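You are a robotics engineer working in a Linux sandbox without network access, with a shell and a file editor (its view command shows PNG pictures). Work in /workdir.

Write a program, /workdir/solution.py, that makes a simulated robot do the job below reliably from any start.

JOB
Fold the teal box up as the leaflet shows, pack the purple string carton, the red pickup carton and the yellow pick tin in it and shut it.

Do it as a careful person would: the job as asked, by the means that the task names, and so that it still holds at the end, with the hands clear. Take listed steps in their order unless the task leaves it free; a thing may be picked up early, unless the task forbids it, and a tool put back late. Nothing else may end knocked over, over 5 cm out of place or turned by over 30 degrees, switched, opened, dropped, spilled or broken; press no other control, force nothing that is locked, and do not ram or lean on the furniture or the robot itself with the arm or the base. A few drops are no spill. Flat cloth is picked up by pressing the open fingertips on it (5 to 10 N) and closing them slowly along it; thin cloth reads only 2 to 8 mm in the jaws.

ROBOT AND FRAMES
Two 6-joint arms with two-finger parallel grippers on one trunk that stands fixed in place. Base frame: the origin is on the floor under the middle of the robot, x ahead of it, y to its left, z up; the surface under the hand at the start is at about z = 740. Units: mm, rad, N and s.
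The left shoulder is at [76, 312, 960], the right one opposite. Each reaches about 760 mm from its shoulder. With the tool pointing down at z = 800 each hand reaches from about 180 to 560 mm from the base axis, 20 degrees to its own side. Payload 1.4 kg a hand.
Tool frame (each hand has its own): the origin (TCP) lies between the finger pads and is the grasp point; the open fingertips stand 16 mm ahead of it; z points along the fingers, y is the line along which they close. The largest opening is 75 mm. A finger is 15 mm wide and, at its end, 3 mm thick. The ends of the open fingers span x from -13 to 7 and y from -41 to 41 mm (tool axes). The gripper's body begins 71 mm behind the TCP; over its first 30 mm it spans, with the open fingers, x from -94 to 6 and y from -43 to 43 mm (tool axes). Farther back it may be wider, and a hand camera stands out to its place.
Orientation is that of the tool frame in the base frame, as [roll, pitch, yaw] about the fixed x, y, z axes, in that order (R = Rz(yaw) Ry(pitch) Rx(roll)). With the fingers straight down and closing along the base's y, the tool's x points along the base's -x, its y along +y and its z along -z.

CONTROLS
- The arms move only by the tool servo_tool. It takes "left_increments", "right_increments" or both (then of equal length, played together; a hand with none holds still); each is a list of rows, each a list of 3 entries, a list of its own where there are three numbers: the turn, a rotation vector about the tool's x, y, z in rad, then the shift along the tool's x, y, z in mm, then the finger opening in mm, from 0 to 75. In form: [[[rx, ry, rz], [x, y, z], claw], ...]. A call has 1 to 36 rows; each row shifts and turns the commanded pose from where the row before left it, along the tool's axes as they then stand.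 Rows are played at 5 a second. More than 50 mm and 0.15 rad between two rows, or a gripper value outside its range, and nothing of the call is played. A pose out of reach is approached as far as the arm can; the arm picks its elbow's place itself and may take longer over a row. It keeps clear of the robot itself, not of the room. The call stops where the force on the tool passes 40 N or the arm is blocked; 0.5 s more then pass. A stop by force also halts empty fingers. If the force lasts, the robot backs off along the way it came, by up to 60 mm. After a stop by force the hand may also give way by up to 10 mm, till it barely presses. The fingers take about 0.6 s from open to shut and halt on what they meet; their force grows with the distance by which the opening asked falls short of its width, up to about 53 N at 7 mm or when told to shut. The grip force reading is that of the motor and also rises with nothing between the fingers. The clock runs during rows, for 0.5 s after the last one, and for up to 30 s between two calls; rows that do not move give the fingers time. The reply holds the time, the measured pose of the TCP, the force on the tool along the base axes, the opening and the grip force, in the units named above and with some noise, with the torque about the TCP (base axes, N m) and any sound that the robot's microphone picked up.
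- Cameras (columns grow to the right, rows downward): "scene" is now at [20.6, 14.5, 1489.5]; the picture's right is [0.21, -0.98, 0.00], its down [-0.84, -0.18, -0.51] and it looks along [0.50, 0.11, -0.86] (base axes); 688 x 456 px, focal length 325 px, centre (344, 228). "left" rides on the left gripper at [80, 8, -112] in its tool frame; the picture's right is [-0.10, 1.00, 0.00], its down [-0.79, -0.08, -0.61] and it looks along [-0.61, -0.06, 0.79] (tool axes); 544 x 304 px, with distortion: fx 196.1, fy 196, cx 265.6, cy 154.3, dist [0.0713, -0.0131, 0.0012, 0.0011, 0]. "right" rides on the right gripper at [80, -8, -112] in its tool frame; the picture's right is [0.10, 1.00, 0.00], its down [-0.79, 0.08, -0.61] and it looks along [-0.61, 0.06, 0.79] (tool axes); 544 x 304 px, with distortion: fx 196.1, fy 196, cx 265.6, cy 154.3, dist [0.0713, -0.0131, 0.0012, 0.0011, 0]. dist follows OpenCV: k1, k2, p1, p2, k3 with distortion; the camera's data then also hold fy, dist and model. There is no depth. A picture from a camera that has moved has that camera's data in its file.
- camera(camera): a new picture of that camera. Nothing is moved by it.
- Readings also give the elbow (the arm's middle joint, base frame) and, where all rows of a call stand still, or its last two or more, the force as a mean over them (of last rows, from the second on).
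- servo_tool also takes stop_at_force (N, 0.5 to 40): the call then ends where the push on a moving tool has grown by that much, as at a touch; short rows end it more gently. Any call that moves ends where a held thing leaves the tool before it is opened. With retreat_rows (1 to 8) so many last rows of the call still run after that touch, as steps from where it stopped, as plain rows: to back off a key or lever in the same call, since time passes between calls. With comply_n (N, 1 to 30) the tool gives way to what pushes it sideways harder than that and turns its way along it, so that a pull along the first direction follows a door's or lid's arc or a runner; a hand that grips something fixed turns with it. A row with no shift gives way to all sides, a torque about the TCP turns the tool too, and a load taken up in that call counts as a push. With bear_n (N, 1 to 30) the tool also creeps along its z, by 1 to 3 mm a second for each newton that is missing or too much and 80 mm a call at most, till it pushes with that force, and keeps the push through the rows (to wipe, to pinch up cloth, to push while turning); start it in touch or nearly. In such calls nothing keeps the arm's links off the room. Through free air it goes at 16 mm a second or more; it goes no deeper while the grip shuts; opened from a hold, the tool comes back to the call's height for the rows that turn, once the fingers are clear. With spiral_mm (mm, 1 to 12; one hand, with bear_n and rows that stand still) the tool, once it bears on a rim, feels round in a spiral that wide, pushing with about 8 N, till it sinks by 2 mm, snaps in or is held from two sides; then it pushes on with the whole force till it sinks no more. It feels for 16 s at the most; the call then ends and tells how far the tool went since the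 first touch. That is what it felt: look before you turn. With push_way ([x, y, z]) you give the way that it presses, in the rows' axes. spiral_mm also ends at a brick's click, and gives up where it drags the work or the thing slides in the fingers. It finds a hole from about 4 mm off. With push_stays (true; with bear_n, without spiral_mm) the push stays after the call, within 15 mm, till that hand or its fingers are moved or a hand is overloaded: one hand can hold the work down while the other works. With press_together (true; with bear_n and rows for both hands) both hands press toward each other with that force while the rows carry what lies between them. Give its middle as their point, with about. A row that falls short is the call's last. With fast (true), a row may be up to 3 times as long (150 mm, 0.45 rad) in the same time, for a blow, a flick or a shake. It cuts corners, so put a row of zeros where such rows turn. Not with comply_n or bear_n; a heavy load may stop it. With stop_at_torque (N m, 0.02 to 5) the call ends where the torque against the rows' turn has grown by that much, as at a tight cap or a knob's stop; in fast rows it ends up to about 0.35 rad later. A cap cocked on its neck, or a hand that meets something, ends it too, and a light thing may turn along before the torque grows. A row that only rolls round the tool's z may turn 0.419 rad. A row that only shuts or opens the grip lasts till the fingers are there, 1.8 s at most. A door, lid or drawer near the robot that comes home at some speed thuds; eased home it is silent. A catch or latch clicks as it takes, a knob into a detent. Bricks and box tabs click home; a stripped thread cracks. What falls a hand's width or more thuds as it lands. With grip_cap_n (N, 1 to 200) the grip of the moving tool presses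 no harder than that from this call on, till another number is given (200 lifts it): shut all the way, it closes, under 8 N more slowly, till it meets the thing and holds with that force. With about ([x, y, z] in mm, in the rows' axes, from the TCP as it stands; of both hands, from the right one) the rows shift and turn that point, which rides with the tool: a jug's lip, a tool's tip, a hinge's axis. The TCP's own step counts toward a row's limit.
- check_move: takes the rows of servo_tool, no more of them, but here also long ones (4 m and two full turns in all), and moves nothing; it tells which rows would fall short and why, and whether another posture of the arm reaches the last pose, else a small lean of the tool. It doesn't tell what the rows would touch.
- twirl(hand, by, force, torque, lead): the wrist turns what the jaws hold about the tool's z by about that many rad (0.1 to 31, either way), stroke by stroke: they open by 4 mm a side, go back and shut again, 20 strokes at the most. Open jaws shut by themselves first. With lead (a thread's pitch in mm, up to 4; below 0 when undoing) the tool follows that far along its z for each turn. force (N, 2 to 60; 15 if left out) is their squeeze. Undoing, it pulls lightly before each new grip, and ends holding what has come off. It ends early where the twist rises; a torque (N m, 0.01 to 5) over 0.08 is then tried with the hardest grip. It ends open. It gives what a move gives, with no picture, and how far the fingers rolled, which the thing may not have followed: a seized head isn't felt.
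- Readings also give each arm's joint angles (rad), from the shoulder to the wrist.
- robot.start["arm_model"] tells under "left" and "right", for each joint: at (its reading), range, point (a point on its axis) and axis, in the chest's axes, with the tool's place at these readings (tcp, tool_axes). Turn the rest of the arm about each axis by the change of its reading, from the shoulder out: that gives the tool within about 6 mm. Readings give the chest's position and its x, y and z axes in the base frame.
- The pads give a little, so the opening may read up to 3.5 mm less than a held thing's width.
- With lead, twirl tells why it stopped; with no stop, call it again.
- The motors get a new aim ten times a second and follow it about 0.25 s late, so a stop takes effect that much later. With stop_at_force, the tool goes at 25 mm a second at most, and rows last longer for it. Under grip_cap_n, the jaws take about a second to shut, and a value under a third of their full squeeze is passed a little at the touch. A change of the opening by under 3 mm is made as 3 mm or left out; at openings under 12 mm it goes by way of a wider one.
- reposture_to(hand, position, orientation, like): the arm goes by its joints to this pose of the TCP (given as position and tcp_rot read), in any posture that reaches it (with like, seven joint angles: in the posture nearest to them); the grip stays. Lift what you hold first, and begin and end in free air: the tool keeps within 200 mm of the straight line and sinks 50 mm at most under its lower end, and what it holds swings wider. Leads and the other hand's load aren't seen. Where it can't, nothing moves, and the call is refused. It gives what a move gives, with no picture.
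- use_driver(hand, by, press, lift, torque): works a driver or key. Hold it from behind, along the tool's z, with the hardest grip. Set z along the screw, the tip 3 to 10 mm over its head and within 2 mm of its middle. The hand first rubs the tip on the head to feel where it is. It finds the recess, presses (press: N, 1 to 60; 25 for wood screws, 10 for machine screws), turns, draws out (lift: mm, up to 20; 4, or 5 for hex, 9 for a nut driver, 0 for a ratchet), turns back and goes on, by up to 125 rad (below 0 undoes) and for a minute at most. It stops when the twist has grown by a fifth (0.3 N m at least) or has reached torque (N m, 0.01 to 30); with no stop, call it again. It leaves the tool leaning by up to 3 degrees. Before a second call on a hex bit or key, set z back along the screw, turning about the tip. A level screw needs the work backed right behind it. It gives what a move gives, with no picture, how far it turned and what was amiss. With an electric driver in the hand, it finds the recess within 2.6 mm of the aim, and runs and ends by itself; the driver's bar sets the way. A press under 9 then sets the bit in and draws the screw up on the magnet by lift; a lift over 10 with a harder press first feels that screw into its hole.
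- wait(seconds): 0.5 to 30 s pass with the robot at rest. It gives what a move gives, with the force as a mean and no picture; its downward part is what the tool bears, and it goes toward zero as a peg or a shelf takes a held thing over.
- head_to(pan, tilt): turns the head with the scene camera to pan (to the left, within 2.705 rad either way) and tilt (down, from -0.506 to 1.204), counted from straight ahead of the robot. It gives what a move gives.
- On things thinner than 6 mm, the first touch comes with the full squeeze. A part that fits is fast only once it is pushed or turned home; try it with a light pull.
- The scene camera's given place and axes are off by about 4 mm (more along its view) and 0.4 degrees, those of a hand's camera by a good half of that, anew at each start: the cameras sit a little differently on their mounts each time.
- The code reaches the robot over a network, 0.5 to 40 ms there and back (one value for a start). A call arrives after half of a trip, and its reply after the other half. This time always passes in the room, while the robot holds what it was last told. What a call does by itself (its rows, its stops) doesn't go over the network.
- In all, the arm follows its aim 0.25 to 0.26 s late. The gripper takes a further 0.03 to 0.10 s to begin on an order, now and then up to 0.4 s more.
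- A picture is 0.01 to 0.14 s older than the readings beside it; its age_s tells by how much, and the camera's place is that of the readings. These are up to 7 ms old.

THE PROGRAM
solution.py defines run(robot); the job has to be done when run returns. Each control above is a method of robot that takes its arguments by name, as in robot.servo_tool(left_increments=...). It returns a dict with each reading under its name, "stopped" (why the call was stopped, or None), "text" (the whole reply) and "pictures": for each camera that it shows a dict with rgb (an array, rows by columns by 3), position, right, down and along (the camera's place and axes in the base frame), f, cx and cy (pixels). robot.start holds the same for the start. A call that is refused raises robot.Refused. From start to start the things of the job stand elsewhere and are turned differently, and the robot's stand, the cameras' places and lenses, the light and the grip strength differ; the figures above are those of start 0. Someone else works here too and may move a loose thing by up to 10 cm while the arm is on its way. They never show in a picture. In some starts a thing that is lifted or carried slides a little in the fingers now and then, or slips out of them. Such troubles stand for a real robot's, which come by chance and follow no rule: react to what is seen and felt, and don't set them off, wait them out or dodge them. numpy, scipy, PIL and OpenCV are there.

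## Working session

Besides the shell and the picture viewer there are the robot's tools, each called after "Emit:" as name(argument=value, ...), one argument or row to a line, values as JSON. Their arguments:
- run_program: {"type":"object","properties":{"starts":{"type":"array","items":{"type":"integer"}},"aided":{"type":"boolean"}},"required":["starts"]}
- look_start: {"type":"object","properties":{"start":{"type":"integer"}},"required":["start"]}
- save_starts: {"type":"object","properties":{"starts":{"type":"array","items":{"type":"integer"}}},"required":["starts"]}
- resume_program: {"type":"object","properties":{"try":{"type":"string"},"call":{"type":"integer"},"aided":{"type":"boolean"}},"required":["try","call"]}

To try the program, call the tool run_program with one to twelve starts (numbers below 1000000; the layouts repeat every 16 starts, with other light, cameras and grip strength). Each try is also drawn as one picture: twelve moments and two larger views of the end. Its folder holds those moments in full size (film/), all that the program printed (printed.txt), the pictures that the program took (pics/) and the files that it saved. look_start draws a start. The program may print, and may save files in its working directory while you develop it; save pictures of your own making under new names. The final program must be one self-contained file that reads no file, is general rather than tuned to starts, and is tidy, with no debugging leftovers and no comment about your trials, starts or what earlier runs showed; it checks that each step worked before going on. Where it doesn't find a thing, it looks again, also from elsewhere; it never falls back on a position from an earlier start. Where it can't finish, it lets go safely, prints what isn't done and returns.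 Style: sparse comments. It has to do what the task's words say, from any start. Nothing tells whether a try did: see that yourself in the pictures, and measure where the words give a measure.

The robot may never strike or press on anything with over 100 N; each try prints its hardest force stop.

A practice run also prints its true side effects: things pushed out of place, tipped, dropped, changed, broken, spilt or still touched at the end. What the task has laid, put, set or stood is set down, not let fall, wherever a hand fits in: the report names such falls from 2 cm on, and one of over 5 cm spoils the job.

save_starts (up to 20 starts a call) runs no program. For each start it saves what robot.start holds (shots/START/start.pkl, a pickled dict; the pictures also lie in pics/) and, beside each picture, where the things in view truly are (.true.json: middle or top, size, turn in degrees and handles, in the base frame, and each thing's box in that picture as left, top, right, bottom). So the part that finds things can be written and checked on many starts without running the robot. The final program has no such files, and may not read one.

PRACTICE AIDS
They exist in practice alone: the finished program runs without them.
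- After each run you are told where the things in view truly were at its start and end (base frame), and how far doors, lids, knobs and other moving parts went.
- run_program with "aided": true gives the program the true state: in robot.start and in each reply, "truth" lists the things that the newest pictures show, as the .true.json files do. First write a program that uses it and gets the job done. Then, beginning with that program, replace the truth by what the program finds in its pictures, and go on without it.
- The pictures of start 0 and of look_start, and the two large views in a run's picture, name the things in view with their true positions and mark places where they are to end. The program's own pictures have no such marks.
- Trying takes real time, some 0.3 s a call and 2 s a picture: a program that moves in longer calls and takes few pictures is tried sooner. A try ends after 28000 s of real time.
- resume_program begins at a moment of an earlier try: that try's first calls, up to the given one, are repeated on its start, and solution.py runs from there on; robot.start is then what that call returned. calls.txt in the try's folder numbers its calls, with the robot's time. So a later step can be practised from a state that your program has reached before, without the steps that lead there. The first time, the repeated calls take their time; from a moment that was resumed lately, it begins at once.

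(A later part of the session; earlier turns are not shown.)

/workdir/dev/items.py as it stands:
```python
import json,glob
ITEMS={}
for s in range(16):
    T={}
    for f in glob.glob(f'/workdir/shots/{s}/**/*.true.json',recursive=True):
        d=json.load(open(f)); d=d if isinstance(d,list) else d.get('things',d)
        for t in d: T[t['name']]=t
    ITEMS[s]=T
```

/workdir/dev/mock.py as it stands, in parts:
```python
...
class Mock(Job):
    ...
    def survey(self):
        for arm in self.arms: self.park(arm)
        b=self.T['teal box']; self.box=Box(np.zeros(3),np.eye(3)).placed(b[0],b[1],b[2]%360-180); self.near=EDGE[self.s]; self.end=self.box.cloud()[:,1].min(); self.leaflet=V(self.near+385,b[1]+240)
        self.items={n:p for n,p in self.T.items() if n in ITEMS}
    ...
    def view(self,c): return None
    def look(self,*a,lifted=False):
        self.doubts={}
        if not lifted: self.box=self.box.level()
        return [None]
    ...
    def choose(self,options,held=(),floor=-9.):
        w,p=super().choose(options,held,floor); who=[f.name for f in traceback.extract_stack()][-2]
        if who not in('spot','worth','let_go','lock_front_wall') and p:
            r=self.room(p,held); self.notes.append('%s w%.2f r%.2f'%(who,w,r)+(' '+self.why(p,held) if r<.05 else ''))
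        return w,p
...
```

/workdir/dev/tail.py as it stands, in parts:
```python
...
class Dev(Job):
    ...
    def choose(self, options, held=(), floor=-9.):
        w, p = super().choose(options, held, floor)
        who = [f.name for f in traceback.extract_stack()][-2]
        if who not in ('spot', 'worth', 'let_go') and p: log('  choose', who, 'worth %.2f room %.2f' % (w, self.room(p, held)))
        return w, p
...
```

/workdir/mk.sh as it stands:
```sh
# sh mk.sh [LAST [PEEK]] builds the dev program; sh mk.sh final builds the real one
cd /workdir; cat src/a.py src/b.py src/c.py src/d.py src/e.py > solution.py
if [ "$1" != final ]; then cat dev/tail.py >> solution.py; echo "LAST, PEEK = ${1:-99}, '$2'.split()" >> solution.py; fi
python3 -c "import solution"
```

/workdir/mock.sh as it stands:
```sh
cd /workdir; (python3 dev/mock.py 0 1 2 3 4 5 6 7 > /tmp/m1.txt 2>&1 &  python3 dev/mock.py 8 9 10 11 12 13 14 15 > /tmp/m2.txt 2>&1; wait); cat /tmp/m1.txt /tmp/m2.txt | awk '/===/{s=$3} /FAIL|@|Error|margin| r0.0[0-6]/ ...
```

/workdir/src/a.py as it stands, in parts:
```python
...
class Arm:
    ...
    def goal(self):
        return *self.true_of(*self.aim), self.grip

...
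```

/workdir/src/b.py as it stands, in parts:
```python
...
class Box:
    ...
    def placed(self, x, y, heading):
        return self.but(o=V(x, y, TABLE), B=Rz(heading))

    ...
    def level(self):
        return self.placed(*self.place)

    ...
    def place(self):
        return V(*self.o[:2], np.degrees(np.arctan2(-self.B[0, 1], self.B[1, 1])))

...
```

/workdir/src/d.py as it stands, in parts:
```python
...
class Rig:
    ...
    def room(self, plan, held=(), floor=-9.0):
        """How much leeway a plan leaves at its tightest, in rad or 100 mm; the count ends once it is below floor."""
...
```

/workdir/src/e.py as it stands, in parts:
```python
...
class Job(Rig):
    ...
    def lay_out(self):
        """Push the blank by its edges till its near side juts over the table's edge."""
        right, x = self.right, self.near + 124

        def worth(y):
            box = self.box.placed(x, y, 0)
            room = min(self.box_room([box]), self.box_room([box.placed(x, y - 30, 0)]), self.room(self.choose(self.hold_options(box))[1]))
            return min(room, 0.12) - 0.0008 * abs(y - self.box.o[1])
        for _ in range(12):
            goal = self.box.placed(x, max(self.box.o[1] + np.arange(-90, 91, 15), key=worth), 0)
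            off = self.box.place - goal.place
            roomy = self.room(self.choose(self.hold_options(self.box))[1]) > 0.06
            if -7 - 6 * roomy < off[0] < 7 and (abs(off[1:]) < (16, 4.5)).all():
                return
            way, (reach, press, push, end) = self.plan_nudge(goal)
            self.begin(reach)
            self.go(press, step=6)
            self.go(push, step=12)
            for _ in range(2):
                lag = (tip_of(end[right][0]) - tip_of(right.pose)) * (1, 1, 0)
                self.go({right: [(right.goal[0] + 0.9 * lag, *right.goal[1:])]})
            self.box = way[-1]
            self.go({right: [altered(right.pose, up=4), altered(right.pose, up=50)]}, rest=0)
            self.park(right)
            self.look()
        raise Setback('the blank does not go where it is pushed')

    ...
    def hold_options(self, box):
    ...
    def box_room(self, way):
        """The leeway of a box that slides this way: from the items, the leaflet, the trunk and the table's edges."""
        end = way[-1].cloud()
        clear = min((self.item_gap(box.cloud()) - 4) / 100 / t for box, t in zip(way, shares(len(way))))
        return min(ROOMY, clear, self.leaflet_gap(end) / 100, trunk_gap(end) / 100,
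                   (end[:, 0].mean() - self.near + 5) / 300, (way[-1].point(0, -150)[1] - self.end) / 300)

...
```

```bash
cd /workdir; sed -i 's/    def look(self,\*a,lifted=False):/    def look(self,*a,lifted=False,faith=0):/' dev/mock.py; tail -12 dev/mock.py; cat > dev/mock_lay.py <<'E'
import sys
src=open('/workdir/dev/mock.py').read().split("if __name__")[0]; exec(src)
class Noisy(Mock):
    def look(self,*a,**k):
        self.n+=1; self.box=self.box.level(); self.box=self.box.placed(*(self.box.place+self.rng.normal(size=3)*(3,3,1))); return [None]
    def plan_nudge(self,goal):
        way,p=Job.plan_nudge(self,goal); self.trace.append('%s%s'%('D' if abs(way[-1].place[2]-self.box.place[2])<1e-6 and way[-1].place[0]-self.box.place[0]>2.9 and abs(way[-1].place[1]-self.box.place[1])<abs(way[-1].place[0]-self.box.place[0]) else '',way[-1].place.round())); return way,p
for s in map(int,sys.argv[1:]):
    out=[]
    for seed in range(4):
        j=Noisy(s); j.rng=np.random.default_rng(seed); j.n=0; j.trace=[]; j.survey()
        try:
            j.lay_out(); r=j.room(j.choose(j.hold_options(j.box))[1]); out.append('%d%s r%.2f'%(j.n,'D'*sum('D' in t for t in j.trace),r))
        except Exception as e: out.append('FAIL %r %s'%(e,j.trace))
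    print(s,out,flush=True)
E
(python3 dev/mock_lay.py 0 1 2 3 4 5 6 7 > /tmp/m1.txt 2>&1 & python3 dev/mock_lay.py 8 9 10 11 12 13 14 15 > /tmp/m2.txt 2>&1; wait); cat /tmp/m1.txt /tmp/m2.txt | cut -c1-500
```

```text
        find_item=lambda *a,**k:self.T[name]
        super().pack(name)
def merit(*a): return -abs(roll_of(a[1])+18)
if __name__=='__main__':
  for s in map(int,sys.argv[1:]):
    j=Mock(s); print('=== start',s,'edge',EDGE[s],j.T['teal box'])
    for k,(what,step) in list(enumerate(j.steps()))[:int(os.environ.get('LAST',99))]:
        t=time.process_time()
        try: step()
        except Exception as e: j.notes.append('FAIL '+repr(e)+str([(f.name,f.lineno) for f in traceback.extract_tb(e.__traceback__)][1:]))
        if j.notes: print(k,what[:22],'| %.0fs cpu %.0f |'%(j.clock,time.process_time()-t),j.box.place.round(),'; '.join(j.notes),flush=True)
        j.notes=[]
0 ['4 r0.20', '4 r0.20', '3 r0.20', '3 r0.20']
1 ['0 r0.08', '0 r0.08', '0 r0.08', '0 r0.08']
2 ['4 r0.15', '3 r0.11', '2 r0.03', '5 r0.16']
3 ['2 r0.06', '2 r0.02', '2 r-0.03', '2 r0.05']
4 ['2 r0.13', '2 r0.10', '2 r0.10', '2 r0.12']
5 ['2 r0.12', '2 r0.09', '2 r0.09', '2 r0.16']
6 ['1 r0.10', '1 r0.11', '1 r0.10', '2 r0.05']
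7 ['3 r0.10', '2 r0.16', '3 r0.16', '2 r0.10']
8 ['1 r0.20', '1 r0.20', '1 r0.20', '1 r0.20']
9 ['3 r0.20', '4 r0.20', '3 r0.20', '5 r0.20']
10 ['3 r0.20', '3 r0.20', '3 r0.20', '3 r0.20']
11 ['2 r0.20', '2 r0.16', '3 r0.15', '3 r0.20']
12 ['1 r0.20', '1 r0.20', '1 r0.20', '1 r0.20']
13 ['3 r0.13', '2 r0.13', '2 r0.14', '2 r0.08']
14 ['2 r0.19', '2 r0.15', '2 r0.12', '2 r0.20']
15 ['3 r0.20', '3 r0.20', '3 r0.20', '3 r0.20']
```

```bash
cd /workdir; cat > /tmp/ed.py <<'E'
import sys; sys.path.insert(0,'/workdir/dev'); from sub import *
sub('e', """        def worth(y):
            box = self.box.placed(x, y, 0)
            room = min(self.box_room([box]), self.box_room([box.placed(x, y - 30, 0)]), self.room(self.choose(self.hold_options(box))[1]))
""", """        def hold_room(box):
            return self.room(self.choose(self.hold_options(box))[1])

        def worth(y):
            box = self.box.placed(x, y, 0)
            room = min(self.box_room([box]), self.box_room([box.placed(x, y - 30, 0)]), hold_room(box))
""",
"""            off = self.box.place - goal.place
            roomy = self.room(self.choose(self.hold_options(self.box))[1]) > 0.06
            if -7 - 6 * roomy < off[0] < 7 and (abs(off[1:]) < (16, 4.5)).all():
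                return
""", """            off = self.box.place - goal.place
            near = (abs(off + (3, 0, 0)) < (10, 16, 4.5)).all()
            if (abs(off) < (4, 8, 2)).all() or near and hold_room(self.box) > min(0.06, hold_room(goal) - 0.03):
                return
""")
E
python3 /tmp/ed.py; sed -i "s/if who not in ('spot', 'worth', 'let_go')/if who not in ('spot', 'worth', 'let_go', 'hold_room')/" dev/tail.py; sed -i "s/if who not in('spot','worth',/if who not in('spot','worth','hold_room',/" dev/mock.py
cat > /tmp/t6.py <<'E'
import sys
src=open('/workdir/dev/mock.py').read().split("if __name__")[0]; exec(src)
for s,p in ((3,(316,-237,-.2)),(2,(380,-176.6,-9.6)),(3,(305,-230,3)),(6,(300,-215,-4)),(0,(395,-100,0))):
    j=Mock(s); j.survey(); j.box=j.box.placed(*p); j.notes=[]
    try: j.lay_out()
    except Exception as e: print(repr(e))
    print(s,p,j.notes)
E
python3 /tmp/t6.py & python3 dev/mock_lay.py 2 3 6; wait
```

```text
3 (316, -237, -0.2) ['[ 324. -237.   -0.]']
2 (380, -176.6, -9.6) ['[ 415. -183.  -10.]', '[ 384. -179.   -2.]', '[ 383. -194.   -2.]', '[ 374. -194.   -0.]']
3 (305, -230, 3) ['[ 320. -229.    3.]', '[ 322. -236.    2.]']
6 (300, -215, -4) ['[ 329. -217.   -4.]']
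0 (395, -100, 0) ['[ 416. -101.   -5.]', '[ 424. -101.    0.]']
2 ['4 r0.15', '3 r0.11', '3 r0.12', '5 r0.16']
3 ['2 r0.06', '2 r0.02', '4D r0.01', '2 r0.05']
6 ['1 r0.10', '1 r0.11', '1 r0.10', '2 r0.05']
```

```bash
cd /workdir; sh mock.sh
```

```text
3: 5 take hold of the blank | 77s cpu 1 | [ 325. -272.    1.] take_hold w-0.05 r0.05
4: 24 pack the yellow pick t | 634s cpu 1 | [ 365. -165.  -20.] bring_in_reach w-0.04 r0.06; pack w-0.04 r0.06; pack w-0.04 r0.06
```

```bash
cd /workdir; sh mk.sh 99 "tuck_flap press_lid"
```

```text
(no output)
```

Emit:
run_program(
  starts=[0,2,3,4,5,6,8,12,13,15,25,27],
  aided=true,
)

```text
start 0: the program ran to its end; ended at 855 s after 354 calls; force stops 0; side effects: none; picture: runs/080_start0/film.png
truly, at the start (base frame, mm): teal box middle [500.0, -110.0, 741.0], turned 166.0 degrees; purple string carton middle [521.0, 194.0, 750.0], turned 102.0 degrees; teal box inside top [500.0, -112.0, 743.0], turned 166.0 degrees; red pickup carton middle [395.0, 247.0, 753.0], turned 86.0 degrees; yellow pick tin middle [615.0, 166.0, 749.0], turned 29.0 degrees; teal box right side middle [376.0, -79.0, 741.0], turned to 0.0 degrees (shut 90.0, open 0.0); teal box right back ear middle [348.0, -193.0, 741.0], turned to 0.0 degrees (shut 90.0, open 0.0); teal box right front ear middle [405.0, 35.0, 741.0], turned to -0.0 degrees (shut 90.0, open 0.0); teal box back wall middle [472.0, -225.0, 741.0], turned to -0.0 degrees (shut 90.0, open 0.0); teal box right lid wing middle [329.0, -310.0, 741.0], turned to 0.0 degrees (shut 90.0, open 0.0); teal box front wall middle [529.0, 4.0, 741.0], turned to -0.0 degrees (shut 90.0, open 0.0); teal box wall top middle [536.0, 33.0, 741.0], turned to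 -0.0 degrees (shut 90.0, open 0.0); teal box inner wall middle [543.0, 62.0, 741.0], turned to -0.0 degrees (shut 90.0, open 0.0); teal box lid middle [444.0, -335.0, 741.0], turned to 0.0 degrees (shut 90.0, open 0.0); teal box left side middle [625.0, -141.0, 741.0], turned to 0.0 degrees (shut 90.0, open 0.0); teal box left back ear middle [596.0, -255.0, 741.0], turned to 0.0 degrees (shut 90.0, open 0.0)
truly, at the end (base frame, mm): yellow pick tin middle [382.0, -96.0, 752.0], turned -6.0 degrees; caddy middle [500.0, 440.0, 756.0], turned -90.0 degrees; teal box back wall middle [416.0, -213.0, 768.0], turned to 87.5 degrees (shut 90.0, open 0.0)
truly, parts that move: teal box right side turns from 90 (shut) to 0 (open) degrees: 0 at the start, -3.7 to 147.4 on the way, 90 at the end; teal box right back ear turns from 90 (shut) to 0 (open) degrees: 0 at the start, -27.8 to 149.6 on the way, 89.5 at the end; teal box right front ear turns from 90 (shut) to 0 (open) degrees: -0 at the start, -27.5 to 148.9 on the way, 89.6 at the end; teal box back wall turns from 90 (shut) to 0 (open) degrees: -0 at the start, -1.6 to 90.5 on the way, 87.5 at the end; teal box right lid wing turns from 90 (shut) to 0 (open) degrees: 0 at the start, 0 to 153.3 on the way, 91 at the end; teal box front wall turns from 90 (shut) to 0 (open) degrees: -0 at the start, -0.2 to 90.6 on the way, 89.5 at the end; teal box wall top turns from 90 (shut) to 0 (open) degrees: -0 at the start, -0 to 98.3 on the way, 88 at the end; teal box inner wall turns from 90 (shut) to 0 (open) degrees: -0 at the start, -0 to 108.8 on the way, 91.2 at the end

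start 2: the program ran to its end; ended at 924 s after 374 calls; force stops 0; side effects: none; picture: runs/080_start2/film.png
truly, at the start (base frame, mm): teal box middle [418.0, -189.0, 741.0], turned 163.0 degrees; purple string carton middle [600.0, 76.0, 750.0], turned 0.0 degrees; teal box inside top [418.0, -191.0, 743.0], turned 163.0 degrees; red pickup carton middle [455.0, 86.0, 753.0], turned 3.0 degrees; yellow pick tin middle [401.0, 172.0, 749.0], turned -155.0 degrees; teal box right side middle [296.0, -151.0, 741.0], turned to 0.0 degrees (shut 90.0, open 0.0); teal box right front ear middle [331.0, -39.0, 741.0], turned to -0.0 degrees (shut 90.0, open 0.0); teal box right back ear middle [261.0, -263.0, 741.0], turned to 0.0 degrees (shut 90.0, open 0.0); teal box back wall middle [383.0, -302.0, 741.0], turned to -0.0 degrees (shut 90.0, open 0.0); teal box inner wall middle [471.0, -20.0, 741.0], turned to -0.0 degrees (shut 90.0, open 0.0); teal box wall top middle [462.0, -48.0, 741.0], turned to -0.0 degrees (shut 90.0, open 0.0); teal box front wall middle [453.0, -76.0, 741.0], turned to -0.0 degrees (shut 90.0, open 0.0); teal box right lid wing middle [236.0, -378.0, 741.0], turned to 0.0 degrees (shut 90.0, open 0.0); caddy middle [450.0, 340.0, 756.0], turned -90.0 degrees; teal box lid middle [349.0, -410.0, 741.0], turned to 0.0 degrees (shut 90.0, open 0.0); teal box left side middle [541.0, -227.0, 741.0], turned to 0.0 degrees (shut 90.0, open 0.0)
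truly, at the end (base frame, mm): yellow pick tin middle [384.0, -91.0, 752.0], turned 177.0 degrees; caddy middle [450.0, 340.0, 756.0], turned -90.0 degrees
truly, parts that move: teal box right side turns from 90 (shut) to 0 (open) degrees: 0 at the start, -4 to 147 on the way, 89.8 at the end; teal box right front ear turns from 90 (shut) to 0 (open) degrees: -0 at the start, -28.4 to 149.1 on the way, 89.6 at the end; teal box right back ear turns from 90 (shut) to 0 (open) degrees: 0 at the start, -28.4 to 149.3 on the way, 89.5 at the end; teal box back wall turns from 90 (shut) to 0 (open) degrees: -0 at the start, -1.7 to 90.5 on the way, 87.4 at the end; teal box inner wall turns from 90 (shut) to 0 (open) degrees: -0 at the start, -0 to 109.7 on the way, 94.2 at the end; teal box wall top turns from 90 (shut) to 0 (open) degrees: -0 at the start, -0 to 97.9 on the way, 85 at the end; teal box front wall turns from 90 (shut) to 0 (open) degrees: -0 at the start, -1.2 to 90.6 on the way, 89.5 at the end; teal box right lid wing turns from 90 (shut) to 0 (open) degrees: 0 at the start, 0 to 151.9 on the way, 90.1 at the end

start 3: the program ran to its end; ended at 925 s after 378 calls; force stops 1, the hardest at 40 N; side effects: none; picture: runs/080_start3/film.png
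truly, at the start (base frame, mm): teal box middle [361.0, -186.0, 741.0], turned 174.0 degrees; purple string carton middle [429.0, 146.0, 750.0], turned 104.0 degrees; teal box inside top [361.0, -188.0, 743.0], turned 174.0 degrees; red pickup carton middle [255.0, 42.0, 753.0], turned 66.0 degrees; yellow pick tin middle [274.0, 173.0, 749.0], turned 62.0 degrees; teal box right side middle [234.0, -173.0, 741.0], turned to 0.0 degrees (shut 90.0, open 0.0); teal box front wall middle [373.0, -68.0, 741.0], turned to -0.0 degrees (shut 90.0, open 0.0); teal box right front ear middle [246.0, -56.0, 741.0], turned to -0.0 degrees (shut 90.0, open 0.0); teal box wall top middle [377.0, -39.0, 741.0], turned to -0.0 degrees (shut 90.0, open 0.0); teal box inner wall middle [380.0, -9.0, 741.0], turned to -0.0 degrees (shut 90.0, open 0.0); teal box back wall middle [349.0, -304.0, 741.0], turned to -0.0 degrees (shut 90.0, open 0.0); teal box right back ear middle [222.0, -290.0, 741.0], turned to 0.0 degrees (shut 90.0, open 0.0); teal box left side middle [489.0, -199.0, 741.0], turned to 0.0 degrees (shut 90.0, open 0.0); teal box left front ear middle [501.0, -82.0, 741.0], turned to -0.0 degrees (shut 90.0, open 0.0); teal box left back ear middle [476.0, -316.0, 741.0], turned to 0.0 degrees (shut 90.0, open 0.0); teal box lid middle [337.0, -416.0, 741.0], turned to 0.0 degrees (shut 90.0, open 0.0)
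truly, at the end (base frame, mm): purple string carton middle [409.0, -192.0, 753.0], turned 175.0 degrees; yellow pick tin middle [378.0, -113.0, 752.0], turned 175.0 degrees; caddy middle [400.0, 340.0, 756.0], turned -90.0 degrees; teal box right back ear middle [343.0, -221.0, 768.0], turned to 89.5 degrees (shut 90.0, open 0.0); teal box back wall middle [414.0, -232.0, 768.0], turned to 87.5 degrees (shut 90.0, open 0.0); teal box left back ear middle [487.0, -234.0, 768.0], turned to 89.5 degrees (shut 90.0, open 0.0)
truly, parts that move: teal box right side turns from 90 (shut) to 0 (open) degrees: 0 at the start, -5.2 to 147.3 on the way, 89.8 at the end; teal box front wall turns from 90 (shut) to 0 (open) degrees: -0 at the start, -0.3 to 90.5 on the way, 89.5 at the end; teal box right front ear turns from 90 (shut) to 0 (open) degrees: -0 at the start, -27.2 to 149.4 on the way, 89.6 at the end; teal box wall top turns from 90 (shut) to 0 (open) degrees: -0 at the start, -0 to 97.8 on the way, 84 at the end; teal box inner wall turns from 90 (shut) to 0 (open) degrees: -0 at the start, -0 to 111.1 on the way, 95.2 at the end; teal box back wall turns from 90 (shut) to 0 (open) degrees: -0 at the start, -1.9 to 90.5 on the way, 87.5 at the end; teal box right back ear turns from 90 (shut) to 0 (open) degrees: 0 at the start, -27.5 to 148.9 on the way, 89.5 at the end; teal box left side turns from 90 (shut) to 0 (open) degrees: 0 at the start, -0.1 to 149.9 on the way, 89.9 at the end

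start 4: the program ran to its end; ended at 903 s after 378 calls; force stops 0; side effects: none; picture: runs/080_start4/film.png
truly, at the start (base frame, mm): teal box middle [490.0, -215.0, 741.0], turned 159.0 degrees; purple string carton middle [501.0, 70.0, 750.0], turned 39.0 degrees; teal box inside top [490.0, -217.0, 743.0], turned 159.0 degrees; red pickup carton middle [354.0, 7.0, 753.0], turned -75.0 degrees; yellow pick tin middle [645.0, 39.0, 749.0], turned 64.0 degrees; teal box right side middle [371.0, -169.0, 741.0], turned to 0.0 degrees (shut 90.0, open 0.0); teal box right back ear middle [328.0, -278.0, 741.0], turned to 0.0 degrees (shut 90.0, open 0.0); teal box right front ear middle [413.0, -59.0, 741.0], turned to -0.0 degrees (shut 90.0, open 0.0); teal box back wall middle [447.0, -325.0, 741.0], turned to -0.0 degrees (shut 90.0, open 0.0); teal box right lid wing middle [295.0, -391.0, 741.0], turned to 0.0 degrees (shut 90.0, open 0.0); teal box front wall middle [533.0, -105.0, 741.0], turned to -0.0 degrees (shut 90.0, open 0.0); teal box wall top middle [544.0, -77.0, 741.0], turned to -0.0 degrees (shut 90.0, open 0.0); teal box lid middle [406.0, -431.0, 741.0], turned to 0.0 degrees (shut 90.0, open 0.0); teal box inner wall middle [555.0, -50.0, 741.0], turned to -0.0 degrees (shut 90.0, open 0.0); teal box left side middle [610.0, -262.0, 741.0], turned to 0.0 degrees (shut 90.0, open 0.0); teal box left back ear middle [567.0, -371.0, 741.0], turned to 0.0 degrees (shut 90.0, open 0.0)
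truly, at the end (base frame, mm): yellow pick tin middle [384.0, -101.0, 752.0], turned 84.0 degrees; caddy middle [500.0, 290.0, 756.0], turned -90.0 degrees
truly, parts that move: teal box right side turns from 90 (shut) to 0 (open) degrees: 0 at the start, -5.2 to 148.5 on the way, 89.9 at the end; teal box right back ear turns from 90 (shut) to 0 (open) degrees: 0 at the start, -30.1 to 148.9 on the way, 89.5 at the end; teal box right front ear turns from 90 (shut) to 0 (open) degrees: -0 at the start, -29.6 to 149 on the way, 89.6 at the end; teal box back wall turns from 90 (shut) to 0 (open) degrees: -0 at the start, -1.7 to 90.5 on the way, 87.4 at the end; teal box right lid wing turns from 90 (shut) to 0 (open) degrees: 0 at the start, 0 to 152.4 on the way, 90.4 at the end; teal box front wall turns from 90 (shut) to 0 (open) degrees: -0 at the start, -0.7 to 90.6 on the way, 89.5 at the end; teal box wall top turns from 90 (shut) to 0 (open) degrees: -0 at the start, -0 to 97.5 on the way, 82.5 at the end; teal box lid turns from 90 (shut) to 0 (open) degrees: 0 at the start, -1.1 to 89.2 on the way, 89.2 at the end

start 5: the program ran to its end; ended at 847 s after 350 calls; force stops 0; side effects: red pickup carton was let fall 4 cm into its place; picture: runs/080_start5/film.png
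truly, at the start (base frame, mm): teal box middle [392.0, -227.0, 741.0], turned -180.0 degrees; purple string carton middle [423.0, 123.0, 750.0], turned -4.0 degrees; teal box inside top [392.0, -229.0, 743.0], turned -180.0 degrees; red pickup carton middle [362.0, 28.0, 753.0], turned 9.0 degrees; yellow pick tin middle [598.0, 86.0, 749.0], turned -66.0 degrees; teal box front wall middle [392.0, -109.0, 741.0], turned to -0.0 degrees (shut 90.0, open 0.0); teal box wall top middle [392.0, -79.0, 741.0], turned to -0.0 degrees (shut 90.0, open 0.0); teal box right side middle [264.0, -227.0, 741.0], turned to 0.0 degrees (shut 90.0, open 0.0); teal box right front ear middle [264.0, -110.0, 741.0], turned to -0.0 degrees (shut 90.0, open 0.0); teal box inner wall middle [392.0, -49.0, 741.0], turned to -0.0 degrees (shut 90.0, open 0.0); teal box left side middle [520.0, -227.0, 741.0], turned to 0.0 degrees (shut 90.0, open 0.0); teal box left front ear middle [520.0, -109.0, 741.0], turned to -0.0 degrees (shut 90.0, open 0.0); teal box back wall middle [392.0, -345.0, 741.0], turned to -0.0 degrees (shut 90.0, open 0.0); teal box right back ear middle [264.0, -345.0, 741.0], turned to 0.0 degrees (shut 90.0, open 0.0); teal box left back ear middle [520.0, -344.0, 741.0], turned to 0.0 degrees (shut 90.0, open 0.0); caddy middle [450.0, 290.0, 756.0], turned -90.0 degrees
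truly, at the end (base frame, mm): teal box middle [390.0, -153.0, 741.0], turned 161.0 degrees; purple string carton middle [377.0, -203.0, 753.0], turned -19.0 degrees; teal box inside top [390.0, -154.0, 743.0], turned 161.0 degrees; red pickup carton middle [421.0, -119.0, 766.0], turned -11.0 degrees; yellow pick tin middle [598.0, 86.0, 749.0], turned -66.0 degrees; teal box lid flap middle [294.0, -437.0, 847.0], turned to 67.4 degrees (shut 90.0, open 0.0); teal box lid middle [319.0, -363.0, 789.0], turned to 11.7 degrees (shut 90.0, open 0.0); teal box right lid wing middle [229.0, -327.0, 809.0], turned to 90.0 degrees (shut 90.0, open 0.0); teal box left lid wing middle [413.0, -389.0, 809.0], turned to 90.9 degrees (shut 90.0, open 0.0); teal box back wall middle [353.0, -264.0, 747.0], turned to 12.7 degrees (shut 90.0, open 0.0); teal box right back ear middle [293.0, -215.0, 768.0], turned to 86.7 degrees (shut 90.0, open 0.0); teal box left back ear middle [430.0, -261.0, 768.0], turned to 87.0 degrees (shut 90.0, open 0.0); caddy middle [450.0, 290.0, 756.0], turned -90.0 degrees
truly, parts that move: teal box front wall turns from 90 (shut) to 0 (open) degrees: -0 at the start, -1.6 to 90.7 on the way, 89.5 at the end; teal box wall top turns from 90 (shut) to 0 (open) degrees: -0 at the start, -0 to 98 on the way, 84.7 at the end; teal box right side turns from 90 (shut) to 0 (open) degrees: 0 at the start, -4 to 147.1 on the way, 89.1 at the end; teal box right front ear turns from 90 (shut) to 0 (open) degrees: -0 at the start, -29.2 to 149 on the way, 89.6 at the end; teal box inner wall turns from 90 (shut) to 0 (open) degrees: -0 at the start, -0 to 109.3 on the way, 94.5 at the end; teal box left side turns from 90 (shut) to 0 (open) degrees: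 0 at the start, 0 to 150.2 on the way, 90.1 at the end; teal box left front ear turns from 90 (shut) to 0 (open) degrees: -0 at the start, -37 to 147.5 on the way, 89.6 at the end; teal box back wall turns from 90 (shut) to 0 (open) degrees: -0 at the start, -3.1 to 90.5 on the way, 12.7 at the end
gave up at pack the red pickup carton the red pickup carton is not to be seen

start 6: the program ran to its end; ended at 852 s after 346 calls; force stops 0; side effects: none; picture: runs/080_start6/film.png
truly, at the start (base frame, mm): teal box middle [343.0, -217.0, 741.0], turned -172.0 degrees; purple string carton middle [590.0, 100.0, 750.0], turned -137.0 degrees; teal box inside top [343.0, -219.0, 743.0], turned -172.0 degrees; red pickup carton middle [430.0, 142.0, 753.0], turned 91.0 degrees; yellow pick tin middle [475.0, 29.0, 749.0], turned 32.0 degrees; caddy middle [400.0, 340.0, 756.0], turned -90.0 degrees; teal box front wall middle [327.0, -100.0, 741.0], turned to -0.0 degrees (shut 90.0, open 0.0); teal box wall top middle [323.0, -70.0, 741.0], turned to -0.0 degrees (shut 90.0, open 0.0); teal box right front ear middle [200.0, -118.0, 741.0], turned to -0.0 degrees (shut 90.0, open 0.0); teal box right side middle [216.0, -234.0, 741.0], turned to 0.0 degrees (shut 90.0, open 0.0); teal box inner wall middle [319.0, -41.0, 741.0], turned to -0.0 degrees (shut 90.0, open 0.0); teal box left front ear middle [454.0, -84.0, 741.0], turned to -0.0 degrees (shut 90.0, open 0.0); teal box left side middle [470.0, -200.0, 741.0], turned to 0.0 degrees (shut 90.0, open 0.0); teal box back wall middle [358.0, -335.0, 741.0], turned to -0.0 degrees (shut 90.0, open 0.0); teal box right back ear middle [231.0, -351.0, 741.0], turned to 0.0 degrees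 (shut 90.0, open 0.0); teal box left back ear middle [485.0, -317.0, 741.0], turned to 0.0 degrees (shut 90.0, open 0.0)
truly, at the end (base frame, mm): teal box middle [424.0, -118.0, 741.0], turned 176.0 degrees; red pickup carton middle [458.0, -94.0, 756.0], turned 175.0 degrees; yellow pick tin middle [390.0, -93.0, 766.0], turned -5.0 degrees; caddy middle [400.0, 340.0, 756.0], turned -90.0 degrees; teal box back wall middle [417.0, -211.0, 768.0], turned to 87.4 degrees (shut 90.0, open 0.0)
truly, parts that move: teal box front wall turns from 90 (shut) to 0 (open) degrees: -0 at the start, -0.9 to 90.6 on the way, 89.5 at the end; teal box wall top turns from 90 (shut) to 0 (open) degrees: -0 at the start, -0 to 98.4 on the way, 85.9 at the end; teal box right front ear turns from 90 (shut) to 0 (open) degrees: -0 at the start, -27.7 to 148.4 on the way, 89.6 at the end; teal box right side turns from 90 (shut) to 0 (open) degrees: 0 at the start, -4.4 to 147.5 on the way, 90 at the end; teal box inner wall turns from 90 (shut) to 0 (open) degrees: -0 at the start, -0 to 109 on the way, 93.3 at the end; teal box left front ear turns from 90 (shut) to 0 (open) degrees: -0 at the start, -33 to 149.2 on the way, 89.6 at the end; teal box left side turns from 90 (shut) to 0 (open) degrees: 0 at the start, 0 to 149.3 on the way, 90.2 at the end; teal box back wall turns from 90 (shut) to 0 (open) degrees: -0 at the start, -1.4 to 90.5 on the way, 87.4 at the end

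start 8: the program ran to its end; ended at 856 s after 352 calls; force stops 0; side effects: none; picture: runs/080_start8/film.png
truly, at the start (base frame, mm): teal box middle [491.0, -193.0, 741.0], turned -165.0 degrees; purple string carton middle [517.0, 121.0, 750.0], turned -96.0 degrees; teal box inside top [492.0, -195.0, 743.0], turned -165.0 degrees; red pickup carton middle [403.0, 125.0, 753.0], turned -91.0 degrees; yellow pick tin middle [664.0, 6.0, 749.0], turned 178.0 degrees; teal box right side middle [368.0, -227.0, 741.0], turned to 0.0 degrees (shut 90.0, open 0.0); teal box right front ear middle [337.0, -114.0, 741.0], turned to -0.0 degrees (shut 90.0, open 0.0); teal box right back ear middle [399.0, -341.0, 741.0], turned to 0.0 degrees (shut 90.0, open 0.0); teal box inner wall middle [444.0, -22.0, 741.0], turned to -0.0 degrees (shut 90.0, open 0.0); teal box front wall middle [460.0, -79.0, 741.0], turned to -0.0 degrees (shut 90.0, open 0.0); teal box wall top middle [452.0, -50.0, 741.0], turned to -0.0 degrees (shut 90.0, open 0.0); teal box back wall middle [523.0, -307.0, 741.0], turned to -0.0 degrees (shut 90.0, open 0.0); teal box right lid wing middle [440.0, -451.0, 741.0], turned to 0.0 degrees (shut 90.0, open 0.0); teal box left side middle [615.0, -159.0, 741.0], turned to 0.0 degrees (shut 90.0, open 0.0); teal box left front ear middle [583.0, -46.0, 741.0], turned to -0.0 degrees (shut 90.0, open 0.0); teal box lid middle [553.0, -416.0, 741.0], turned to 0.0 degrees (shut 90.0, open 0.0)
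truly, at the end (base frame, mm): yellow pick tin middle [395.0, -87.0, 765.0], turned 175.0 degrees; teal box back wall middle [422.0, -202.0, 768.0], turned to 89.7 degrees (shut 90.0, open 0.0); caddy middle [550.0, 340.0, 756.0], turned -90.0 degrees
truly, parts that move: teal box right side turns from 90 (shut) to 0 (open) degrees: 0 at the start, -4.1 to 144.3 on the way, 89.2 at the end; teal box right front ear turns from 90 (shut) to 0 (open) degrees: -0 at the start, -18.7 to 149.3 on the way, 89.6 at the end; teal box right back ear turns from 90 (shut) to 0 (open) degrees: 0 at the start, -19 to 149.1 on the way, 89.6 at the end; teal box inner wall turns from 90 (shut) to 0 (open) degrees: -0 at the start, -0 to 110.7 on the way, 97.8 at the end; teal box front wall turns from 90 (shut) to 0 (open) degrees: -0 at the start, -2.7 to 90.7 on the way, 89.5 at the end; teal box wall top turns from 90 (shut) to 0 (open) degrees: -0 at the start, -0 to 97.8 on the way, 81.4 at the end; teal box back wall turns from 90 (shut) to 0 (open) degrees: -0 at the start, -1.9 to 90.5 on the way, 89.7 at the end; teal box right lid wing turns from 90 (shut) to 0 (open) degrees: 0 at the start, 0 to 152.9 on the way, 90.7 at the end

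start 12: the program ran to its end; ended at 819 s after 333 calls; force stops 0; side effects: none; picture: runs/080_start12/film.png
truly, at the start (base frame, mm): teal box middle [385.0, -103.0, 741.0], turned 175.0 degrees; purple string carton middle [433.0, 239.0, 750.0], turned 83.0 degrees; teal box inside top [384.0, -105.0, 743.0], turned 175.0 degrees; red pickup carton middle [308.0, 204.0, 753.0], turned 78.0 degrees; yellow pick tin middle [551.0, 213.0, 749.0], turned -179.0 degrees; teal box right side middle [257.0, -93.0, 741.0], turned to 0.0 degrees (shut 90.0, open 0.0); teal box right back ear middle [248.0, -210.0, 741.0], turned to 0.0 degrees (shut 90.0, open 0.0); teal box back wall middle [375.0, -221.0, 741.0], turned to -0.0 degrees (shut 90.0, open 0.0); teal box right front ear middle [266.0, 24.0, 741.0], turned to -0.0 degrees (shut 90.0, open 0.0); teal box front wall middle [394.0, 15.0, 741.0], turned to -0.0 degrees (shut 90.0, open 0.0); teal box inner wall middle [399.0, 74.0, 741.0], turned to -0.0 degrees (shut 90.0, open 0.0); teal box wall top middle [397.0, 45.0, 741.0], turned to -0.0 degrees (shut 90.0, open 0.0); teal box left side middle [512.0, -113.0, 741.0], turned to 0.0 degrees (shut 90.0, open 0.0); teal box left back ear middle [503.0, -230.0, 741.0], turned to 0.0 degrees (shut 90.0, open 0.0); teal box right lid wing middle [248.0, -328.0, 741.0], turned to 0.0 degrees (shut 90.0, open 0.0); teal box lid middle [366.0, -334.0, 741.0], turned to 0.0 degrees (shut 90.0, open 0.0)
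truly, at the end (base frame, mm): yellow pick tin middle [380.0, -95.0, 752.0], turned 176.0 degrees; caddy middle [450.0, 440.0, 756.0], turned -90.0 degrees
truly, parts that move: teal box right side turns from 90 (shut) to 0 (open) degrees: 0 at the start, -3.9 to 147 on the way, 89.5 at the end; teal box right back ear turns from 90 (shut) to 0 (open) degrees: 0 at the start, -26.4 to 149.3 on the way, 89.5 at the end; teal box back wall turns from 90 (shut) to 0 (open) degrees: -0 at the start, -1.8 to 90.5 on the way, 87.5 at the end; teal box right front ear turns from 90 (shut) to 0 (open) degrees: -0 at the start, -26 to 148.8 on the way, 89.6 at the end; teal box front wall turns from 90 (shut) to 0 (open) degrees: -0 at the start, -2.5 to 90.6 on the way, 89.5 at the end; teal box inner wall turns from 90 (shut) to 0 (open) degrees: -0 at the start, -0 to 109.1 on the way, 91 at the end; teal box wall top turns from 90 (shut) to 0 (open) degrees: -0 at the start, -0 to 97.8 on the way, 88.2 at the end; teal box left side turns from 90 (shut) to 0 (open) degrees: 0 at the start, 0 to 150.3 on the way, 89.9 at the end

start 13: the program ran to its end; ended at 518 s after 201 calls; force stops 1, the hardest at 40 N; side effects: order box front is still touched; order box roll is still touched; order box inner is still touched; picture: runs/080_start13/film.png
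truly, at the start (base frame, mm): teal box middle [426.0, -109.0, 741.0], turned 176.0 degrees; purple string carton middle [493.0, 240.0, 750.0], turned 107.0 degrees; teal box inside top [426.0, -111.0, 743.0], turned 176.0 degrees; red pickup carton middle [368.0, 161.0, 753.0], turned 169.0 degrees; yellow pick tin middle [606.0, 185.0, 749.0], turned 130.0 degrees; teal box right side middle [298.0, -100.0, 741.0], turned to 0.0 degrees (shut 90.0, open 0.0); teal box right back ear middle [291.0, -218.0, 741.0], turned to 0.0 degrees (shut 90.0, open 0.0); teal box back wall middle [418.0, -227.0, 741.0], turned to -0.0 degrees (shut 90.0, open 0.0); teal box right front ear middle [307.0, 17.0, 741.0], turned to -0.0 degrees (shut 90.0, open 0.0); teal box front wall middle [435.0, 9.0, 741.0], turned to -0.0 degrees (shut 90.0, open 0.0); teal box right lid wing middle [293.0, -335.0, 741.0], turned to 0.0 degrees (shut 90.0, open 0.0); teal box wall top middle [437.0, 39.0, 741.0], turned to -0.0 degrees (shut 90.0, open 0.0); teal box lid middle [410.0, -340.0, 741.0], turned to 0.0 degrees (shut 90.0, open 0.0); teal box inner wall middle [439.0, 68.0, 741.0], turned to -0.0 degrees (shut 90.0, open 0.0); teal box left side middle [554.0, -118.0, 741.0], turned to 0.0 degrees (shut 90.0, open 0.0); teal box left back ear middle [546.0, -235.0, 741.0], turned to 0.0 degrees (shut 90.0, open 0.0)
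truly, at the end (base frame, mm): teal box middle [288.0, 468.0, 934.0], turned -137.0 degrees; purple string carton middle [493.0, 240.0, 750.0], turned 107.0 degrees; teal box inside top [289.0, 466.0, 935.0], turned -137.0 degrees; red pickup carton middle [368.0, 161.0, 753.0], turned 169.0 degrees; yellow pick tin middle [607.0, 188.0, 749.0], turned 130.0 degrees; teal box front wall middle [241.0, 541.0, 1004.0], turned to 47.7 degrees (shut 90.0, open 0.0); teal box inner wall middle [258.0, 531.0, 1028.0], turned to 111.6 degrees (shut 90.0, open 0.0); teal box wall top middle [242.0, 550.0, 1032.0], turned to 8.7 degrees (shut 90.0, open 0.0); teal box left front ear middle [307.0, 574.0, 984.0], turned to 87.5 degrees (shut 90.0, open 0.0); teal box right side middle [228.0, 394.0, 980.0], turned to 89.0 degrees (shut 90.0, open 0.0); teal box left side middle [373.0, 530.0, 934.0], turned to 89.2 degrees (shut 90.0, open 0.0); teal box right back ear middle [295.0, 350.0, 930.0], turned to 86.8 degrees (shut 90.0, open 0.0); teal box left back ear middle [398.0, 446.0, 897.0], turned to 86.3 degrees (shut 90.0, open 0.0); teal box back wall middle [348.0, 384.0, 878.0], turned to 2.1 degrees (shut 90.0, open 0.0); teal box lid middle [410.0, 302.0, 830.0], turned to 2.4 degrees (shut 90.0, open 0.0); teal box right lid wing middle [328.0, 221.0, 855.0], turned to 0.0 degrees (shut 90.0, open 0.0)
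truly, parts that move: teal box right side turns from 90 (shut) to 0 (open) degrees: 0 at the start, -4.1 to 146.8 on the way, 89 at the end; teal box right back ear turns from 90 (shut) to 0 (open) degrees: 0 at the start, -25.9 to 149.6 on the way, 86.8 at the end; teal box back wall turns from 90 (shut) to 0 (open) degrees: -0 at the start, -3 to 4.3 on the way, 2.1 at the end; teal box right front ear turns from 90 (shut) to 0 (open) degrees: -0 at the start, -25.6 to 148.5 on the way, 87.1 at the end; teal box front wall turns from 90 (shut) to 0 (open) degrees: -0 at the start, -0.2 to 90.6 on the way, 47.7 at the end; teal box right lid wing turns from 90 (shut) to 0 (open) degrees: 0 at the start, 0 to 0 on the way, 0 at the end; teal box wall top turns from 90 (shut) to 0 (open) degrees: -0 at the start, -0 to 97.5 on the way, 8.7 at the end; teal box lid turns from 90 (shut) to 0 (open) degrees: 0 at the start, -1.7 to 2.4 on the way, 2.4 at the end
gave up at fold the front wall the box cannot be made out

start 15: the program ran to its end; ended at 851 s after 356 calls; force stops 0; side effects: none; picture: runs/080_start15/film.png
truly, at the start (base frame, mm): teal box middle [472.0, -116.0, 741.0], turned 174.0 degrees; purple string carton middle [491.0, 150.0, 750.0], turned 21.0 degrees; teal box inside top [472.0, -118.0, 743.0], turned 174.0 degrees; red pickup carton middle [362.0, 146.0, 753.0], turned -67.0 degrees; yellow pick tin middle [636.0, 211.0, 749.0], turned -49.0 degrees; teal box right side middle [344.0, -103.0, 741.0], turned to 0.0 degrees (shut 90.0, open 0.0); teal box right front ear middle [356.0, 14.0, 741.0], turned to -0.0 degrees (shut 90.0, open 0.0); teal box right back ear middle [333.0, -220.0, 741.0],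 turned to 0.0 degrees (shut 90.0, open 0.0); teal box inner wall middle [489.0, 61.0, 741.0], turned to -0.0 degrees (shut 90.0, open 0.0); teal box front wall middle [483.0, 2.0, 741.0], turned to -0.0 degrees (shut 90.0, open 0.0); teal box back wall middle [460.0, -234.0, 741.0], turned to -0.0 degrees (shut 90.0, open 0.0); teal box wall top middle [486.0, 32.0, 741.0], turned to -0.0 degrees (shut 90.0, open 0.0); teal box right lid wing middle [332.0, -338.0, 741.0], turned to 0.0 degrees (shut 90.0, open 0.0); caddy middle [500.0, 390.0, 756.0], turned -90.0 degrees; teal box lid middle [449.0, -346.0, 741.0], turned to 0.0 degrees (shut 90.0, open 0.0); teal box left side middle [600.0, -128.0, 741.0], turned to 0.0 degrees (shut 90.0, open 0.0)
truly, at the end (base frame, mm): purple string carton middle [413.0, -182.0, 753.0], turned -5.0 degrees; yellow pick tin middle [378.0, -107.0, 752.0], turned -5.0 degrees; caddy middle [500.0, 390.0, 756.0], turned -90.0 degrees; teal box back wall middle [411.0, -226.0, 768.0], turned to 87.5 degrees (shut 90.0, open 0.0); teal box left back ear middle [483.0, -228.0, 768.0], turned to 89.5 degrees (shut 90.0, open 0.0)
truly, parts that move: teal box right side turns from 90 (shut) to 0 (open) degrees: 0 at the start, -4.3 to 148 on the way, 89.7 at the end; teal box right front ear turns from 90 (shut) to 0 (open) degrees: -0 at the start, -27.8 to 149.2 on the way, 89.6 at the end; teal box right back ear turns from 90 (shut) to 0 (open) degrees: 0 at the start, -27.8 to 149.3 on the way, 89.5 at the end; teal box inner wall turns from 90 (shut) to 0 (open) degrees: -0 at the start, -0.9 to 109.3 on the way, 92.2 at the end; teal box front wall turns from 90 (shut) to 0 (open) degrees: -0 at the start, -0.1 to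 90.6 on the way, 89.5 at the end; teal box back wall turns from 90 (shut) to 0 (open) degrees: -0 at the start, -1.9 to 90.5 on the way, 87.5 at the end; teal box wall top turns from 90 (shut) to 0 (open) degrees: -0 at the start, -0 to 98.1 on the way, 87 at the end; teal box right lid wing turns from 90 (shut) to 0 (open) degrees: 0 at the start, 0 to 152 on the way, 90.2 at the end

start 25: the program ran to its end; ended at 892 s after 368 calls; force stops 0; side effects: none; picture: runs/080_start25/film.png
truly, at the start (base frame, mm): teal box middle [497.0, -84.0, 741.0], turned 176.0 degrees; purple string carton middle [506.0, 246.0, 750.0], turned -82.0 degrees; teal box inside top [497.0, -86.0, 743.0], turned 176.0 degrees; red pickup carton middle [345.0, 164.0, 753.0], turned -68.0 degrees; yellow pick tin middle [597.0, 203.0, 749.0], turned 107.0 degrees; teal box right side middle [369.0, -76.0, 741.0], turned to 0.0 degrees (shut 90.0, open 0.0); teal box right back ear middle [362.0, -194.0, 741.0], turned to 0.0 degrees (shut 90.0, open 0.0); teal box right front ear middle [377.0, 41.0, 741.0], turned to -0.0 degrees (shut 90.0, open 0.0); teal box back wall middle [490.0, -203.0, 741.0], turned to -0.0 degrees (shut 90.0, open 0.0); teal box right lid wing middle [365.0, -311.0, 741.0], turned to 0.0 degrees (shut 90.0, open 0.0); teal box front wall middle [505.0, 34.0, 741.0], turned to -0.0 degrees (shut 90.0, open 0.0); teal box lid middle [483.0, -315.0, 741.0], turned to 0.0 degrees (shut 90.0, open 0.0); teal box inner wall middle [508.0, 93.0, 741.0], turned to -0.0 degrees (shut 90.0, open 0.0); teal box wall top middle [507.0, 63.0, 741.0], turned to -0.0 degrees (shut 90.0, open 0.0); teal box left side middle [625.0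, -92.0, 741.0], turned to 0.0 degrees (shut 90.0, open 0.0); teal box left back ear middle [618.0, -210.0, 741.0], turned to 0.0 degrees (shut 90.0, open 0.0)
truly, at the end (base frame, mm): yellow pick tin middle [384.0, -95.0, 752.0], turned 177.0 degrees; caddy middle [500.0, 440.0, 756.0], turned -90.0 degrees; teal box right back ear middle [347.0, -199.0, 768.0], turned to 89.6 degrees (shut 90.0, open 0.0); teal box back wall middle [419.0, -208.0, 768.0], turned to 90.0 degrees (shut 90.0, open 0.0)
truly, parts that move: teal box right side turns from 90 (shut) to 0 (open) degrees: 0 at the start, -4 to 147.4 on the way, 89.1 at the end; teal box right back ear turns from 90 (shut) to 0 (open) degrees: 0 at the start, -27.6 to 149.2 on the way, 89.6 at the end; teal box right front ear turns from 90 (shut) to 0 (open) degrees: -0 at the start, -27.3 to 149 on the way, 89.6 at the end; teal box back wall turns from 90 (shut) to 0 (open) degrees: -0 at the start, -3 to 90.5 on the way, 90 at the end; teal box right lid wing turns from 90 (shut) to 0 (open) degrees: 0 at the start, 0 to 152.6 on the way, 90.5 at the end; teal box front wall turns from 90 (shut) to 0 (open) degrees: -0 at the start, -0.1 to 90.6 on the way, 89.5 at the end; teal box lid turns from 90 (shut) to 0 (open) degrees: 0 at the start, -1.7 to 88.1 on the way, 88.1 at the end; teal box inner wall turns from 90 (shut) to 0 (open) degrees: -0 at the start, -0 to 109.7 on the way, 95.5 at the end

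start 27: the program ran to its end; ended at 911 s after 372 calls; force stops 0; side effects: none; picture: runs/080_start27/film.png
truly, at the start (base frame, mm): teal box middle [463.0, -275.0, 741.0], turned 178.0 degrees; purple string carton middle [480.0, 65.0, 750.0], turned 57.0 degrees; teal box inside top [463.0, -277.0, 743.0], turned 178.0 degrees; red pickup carton middle [326.0, 52.0, 753.0], turned 90.0 degrees; yellow pick tin middle [589.0, -2.0, 749.0], turned 166.0 degrees; teal box right side middle [335.0, -270.0, 741.0], turned to 0.0 degrees (shut 90.0, open 0.0); teal box right front ear middle [340.0, -152.0, 741.0], turned to -0.0 degrees (shut 90.0, open 0.0); teal box right back ear middle [330.0, -387.0, 741.0], turned to 0.0 degrees (shut 90.0, open 0.0); teal box front wall middle [468.0, -157.0, 741.0], turned to -0.0 degrees (shut 90.0, open 0.0); teal box wall top middle [469.0, -127.0, 741.0], turned to -0.0 degrees (shut 90.0, open 0.0); teal box back wall middle [458.0, -393.0, 741.0], turned to -0.0 degrees (shut 90.0, open 0.0); teal box inner wall middle [470.0, -98.0, 741.0], turned to -0.0 degrees (shut 90.0, open 0.0); teal box right lid wing middle [335.0, -505.0, 741.0], turned to 0.0 degrees (shut 90.0, open 0.0); teal box left side middle [591.0, -280.0, 741.0], turned to 0.0 degrees (shut 90.0, open 0.0); teal box lid middle [453.0, -506.0, 741.0], turned to 0.0 degrees (shut 90.0, open 0.0); teal box left front ear middle [595.0, -163.0, 741.0], turned to -0.0 degrees (shut 90.0, open 0.0)
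truly, at the end (base frame, mm): yellow pick tin middle [386.0, -38.0, 752.0], turned 173.0 degrees; caddy middle [450.0, 290.0, 756.0], turned -90.0 degrees
truly, parts that move: teal box right side turns from 90 (shut) to 0 (open) degrees: 0 at the start, -4 to 147.8 on the way, 90 at the end; teal box right front ear turns from 90 (shut) to 0 (open) degrees: -0 at the start, -27.8 to 149.1 on the way, 89.6 at the end; teal box right back ear turns from 90 (shut) to 0 (open) degrees: 0 at the start, -27.8 to 149.6 on the way, 89.5 at the end; teal box front wall turns from 90 (shut) to 0 (open) degrees: -0 at the start, -0.9 to 90.6 on the way, 89.5 at the end; teal box wall top turns from 90 (shut) to 0 (open) degrees: -0 at the start, -0 to 97.9 on the way, 86.1 at the end; teal box back wall turns from 90 (shut) to 0 (open) degrees: -0 at the start, -3.1 to 90.5 on the way, 87.7 at the end; teal box inner wall turns from 90 (shut) to 0 (open) degrees: -0 at the start, -2 to 112.3 on the way, 93.1 at the end; teal box right lid wing turns from 90 (shut) to 0 (open) degrees: 0 at the start, -1.2 to 152 on the way, 89.8 at the end
```

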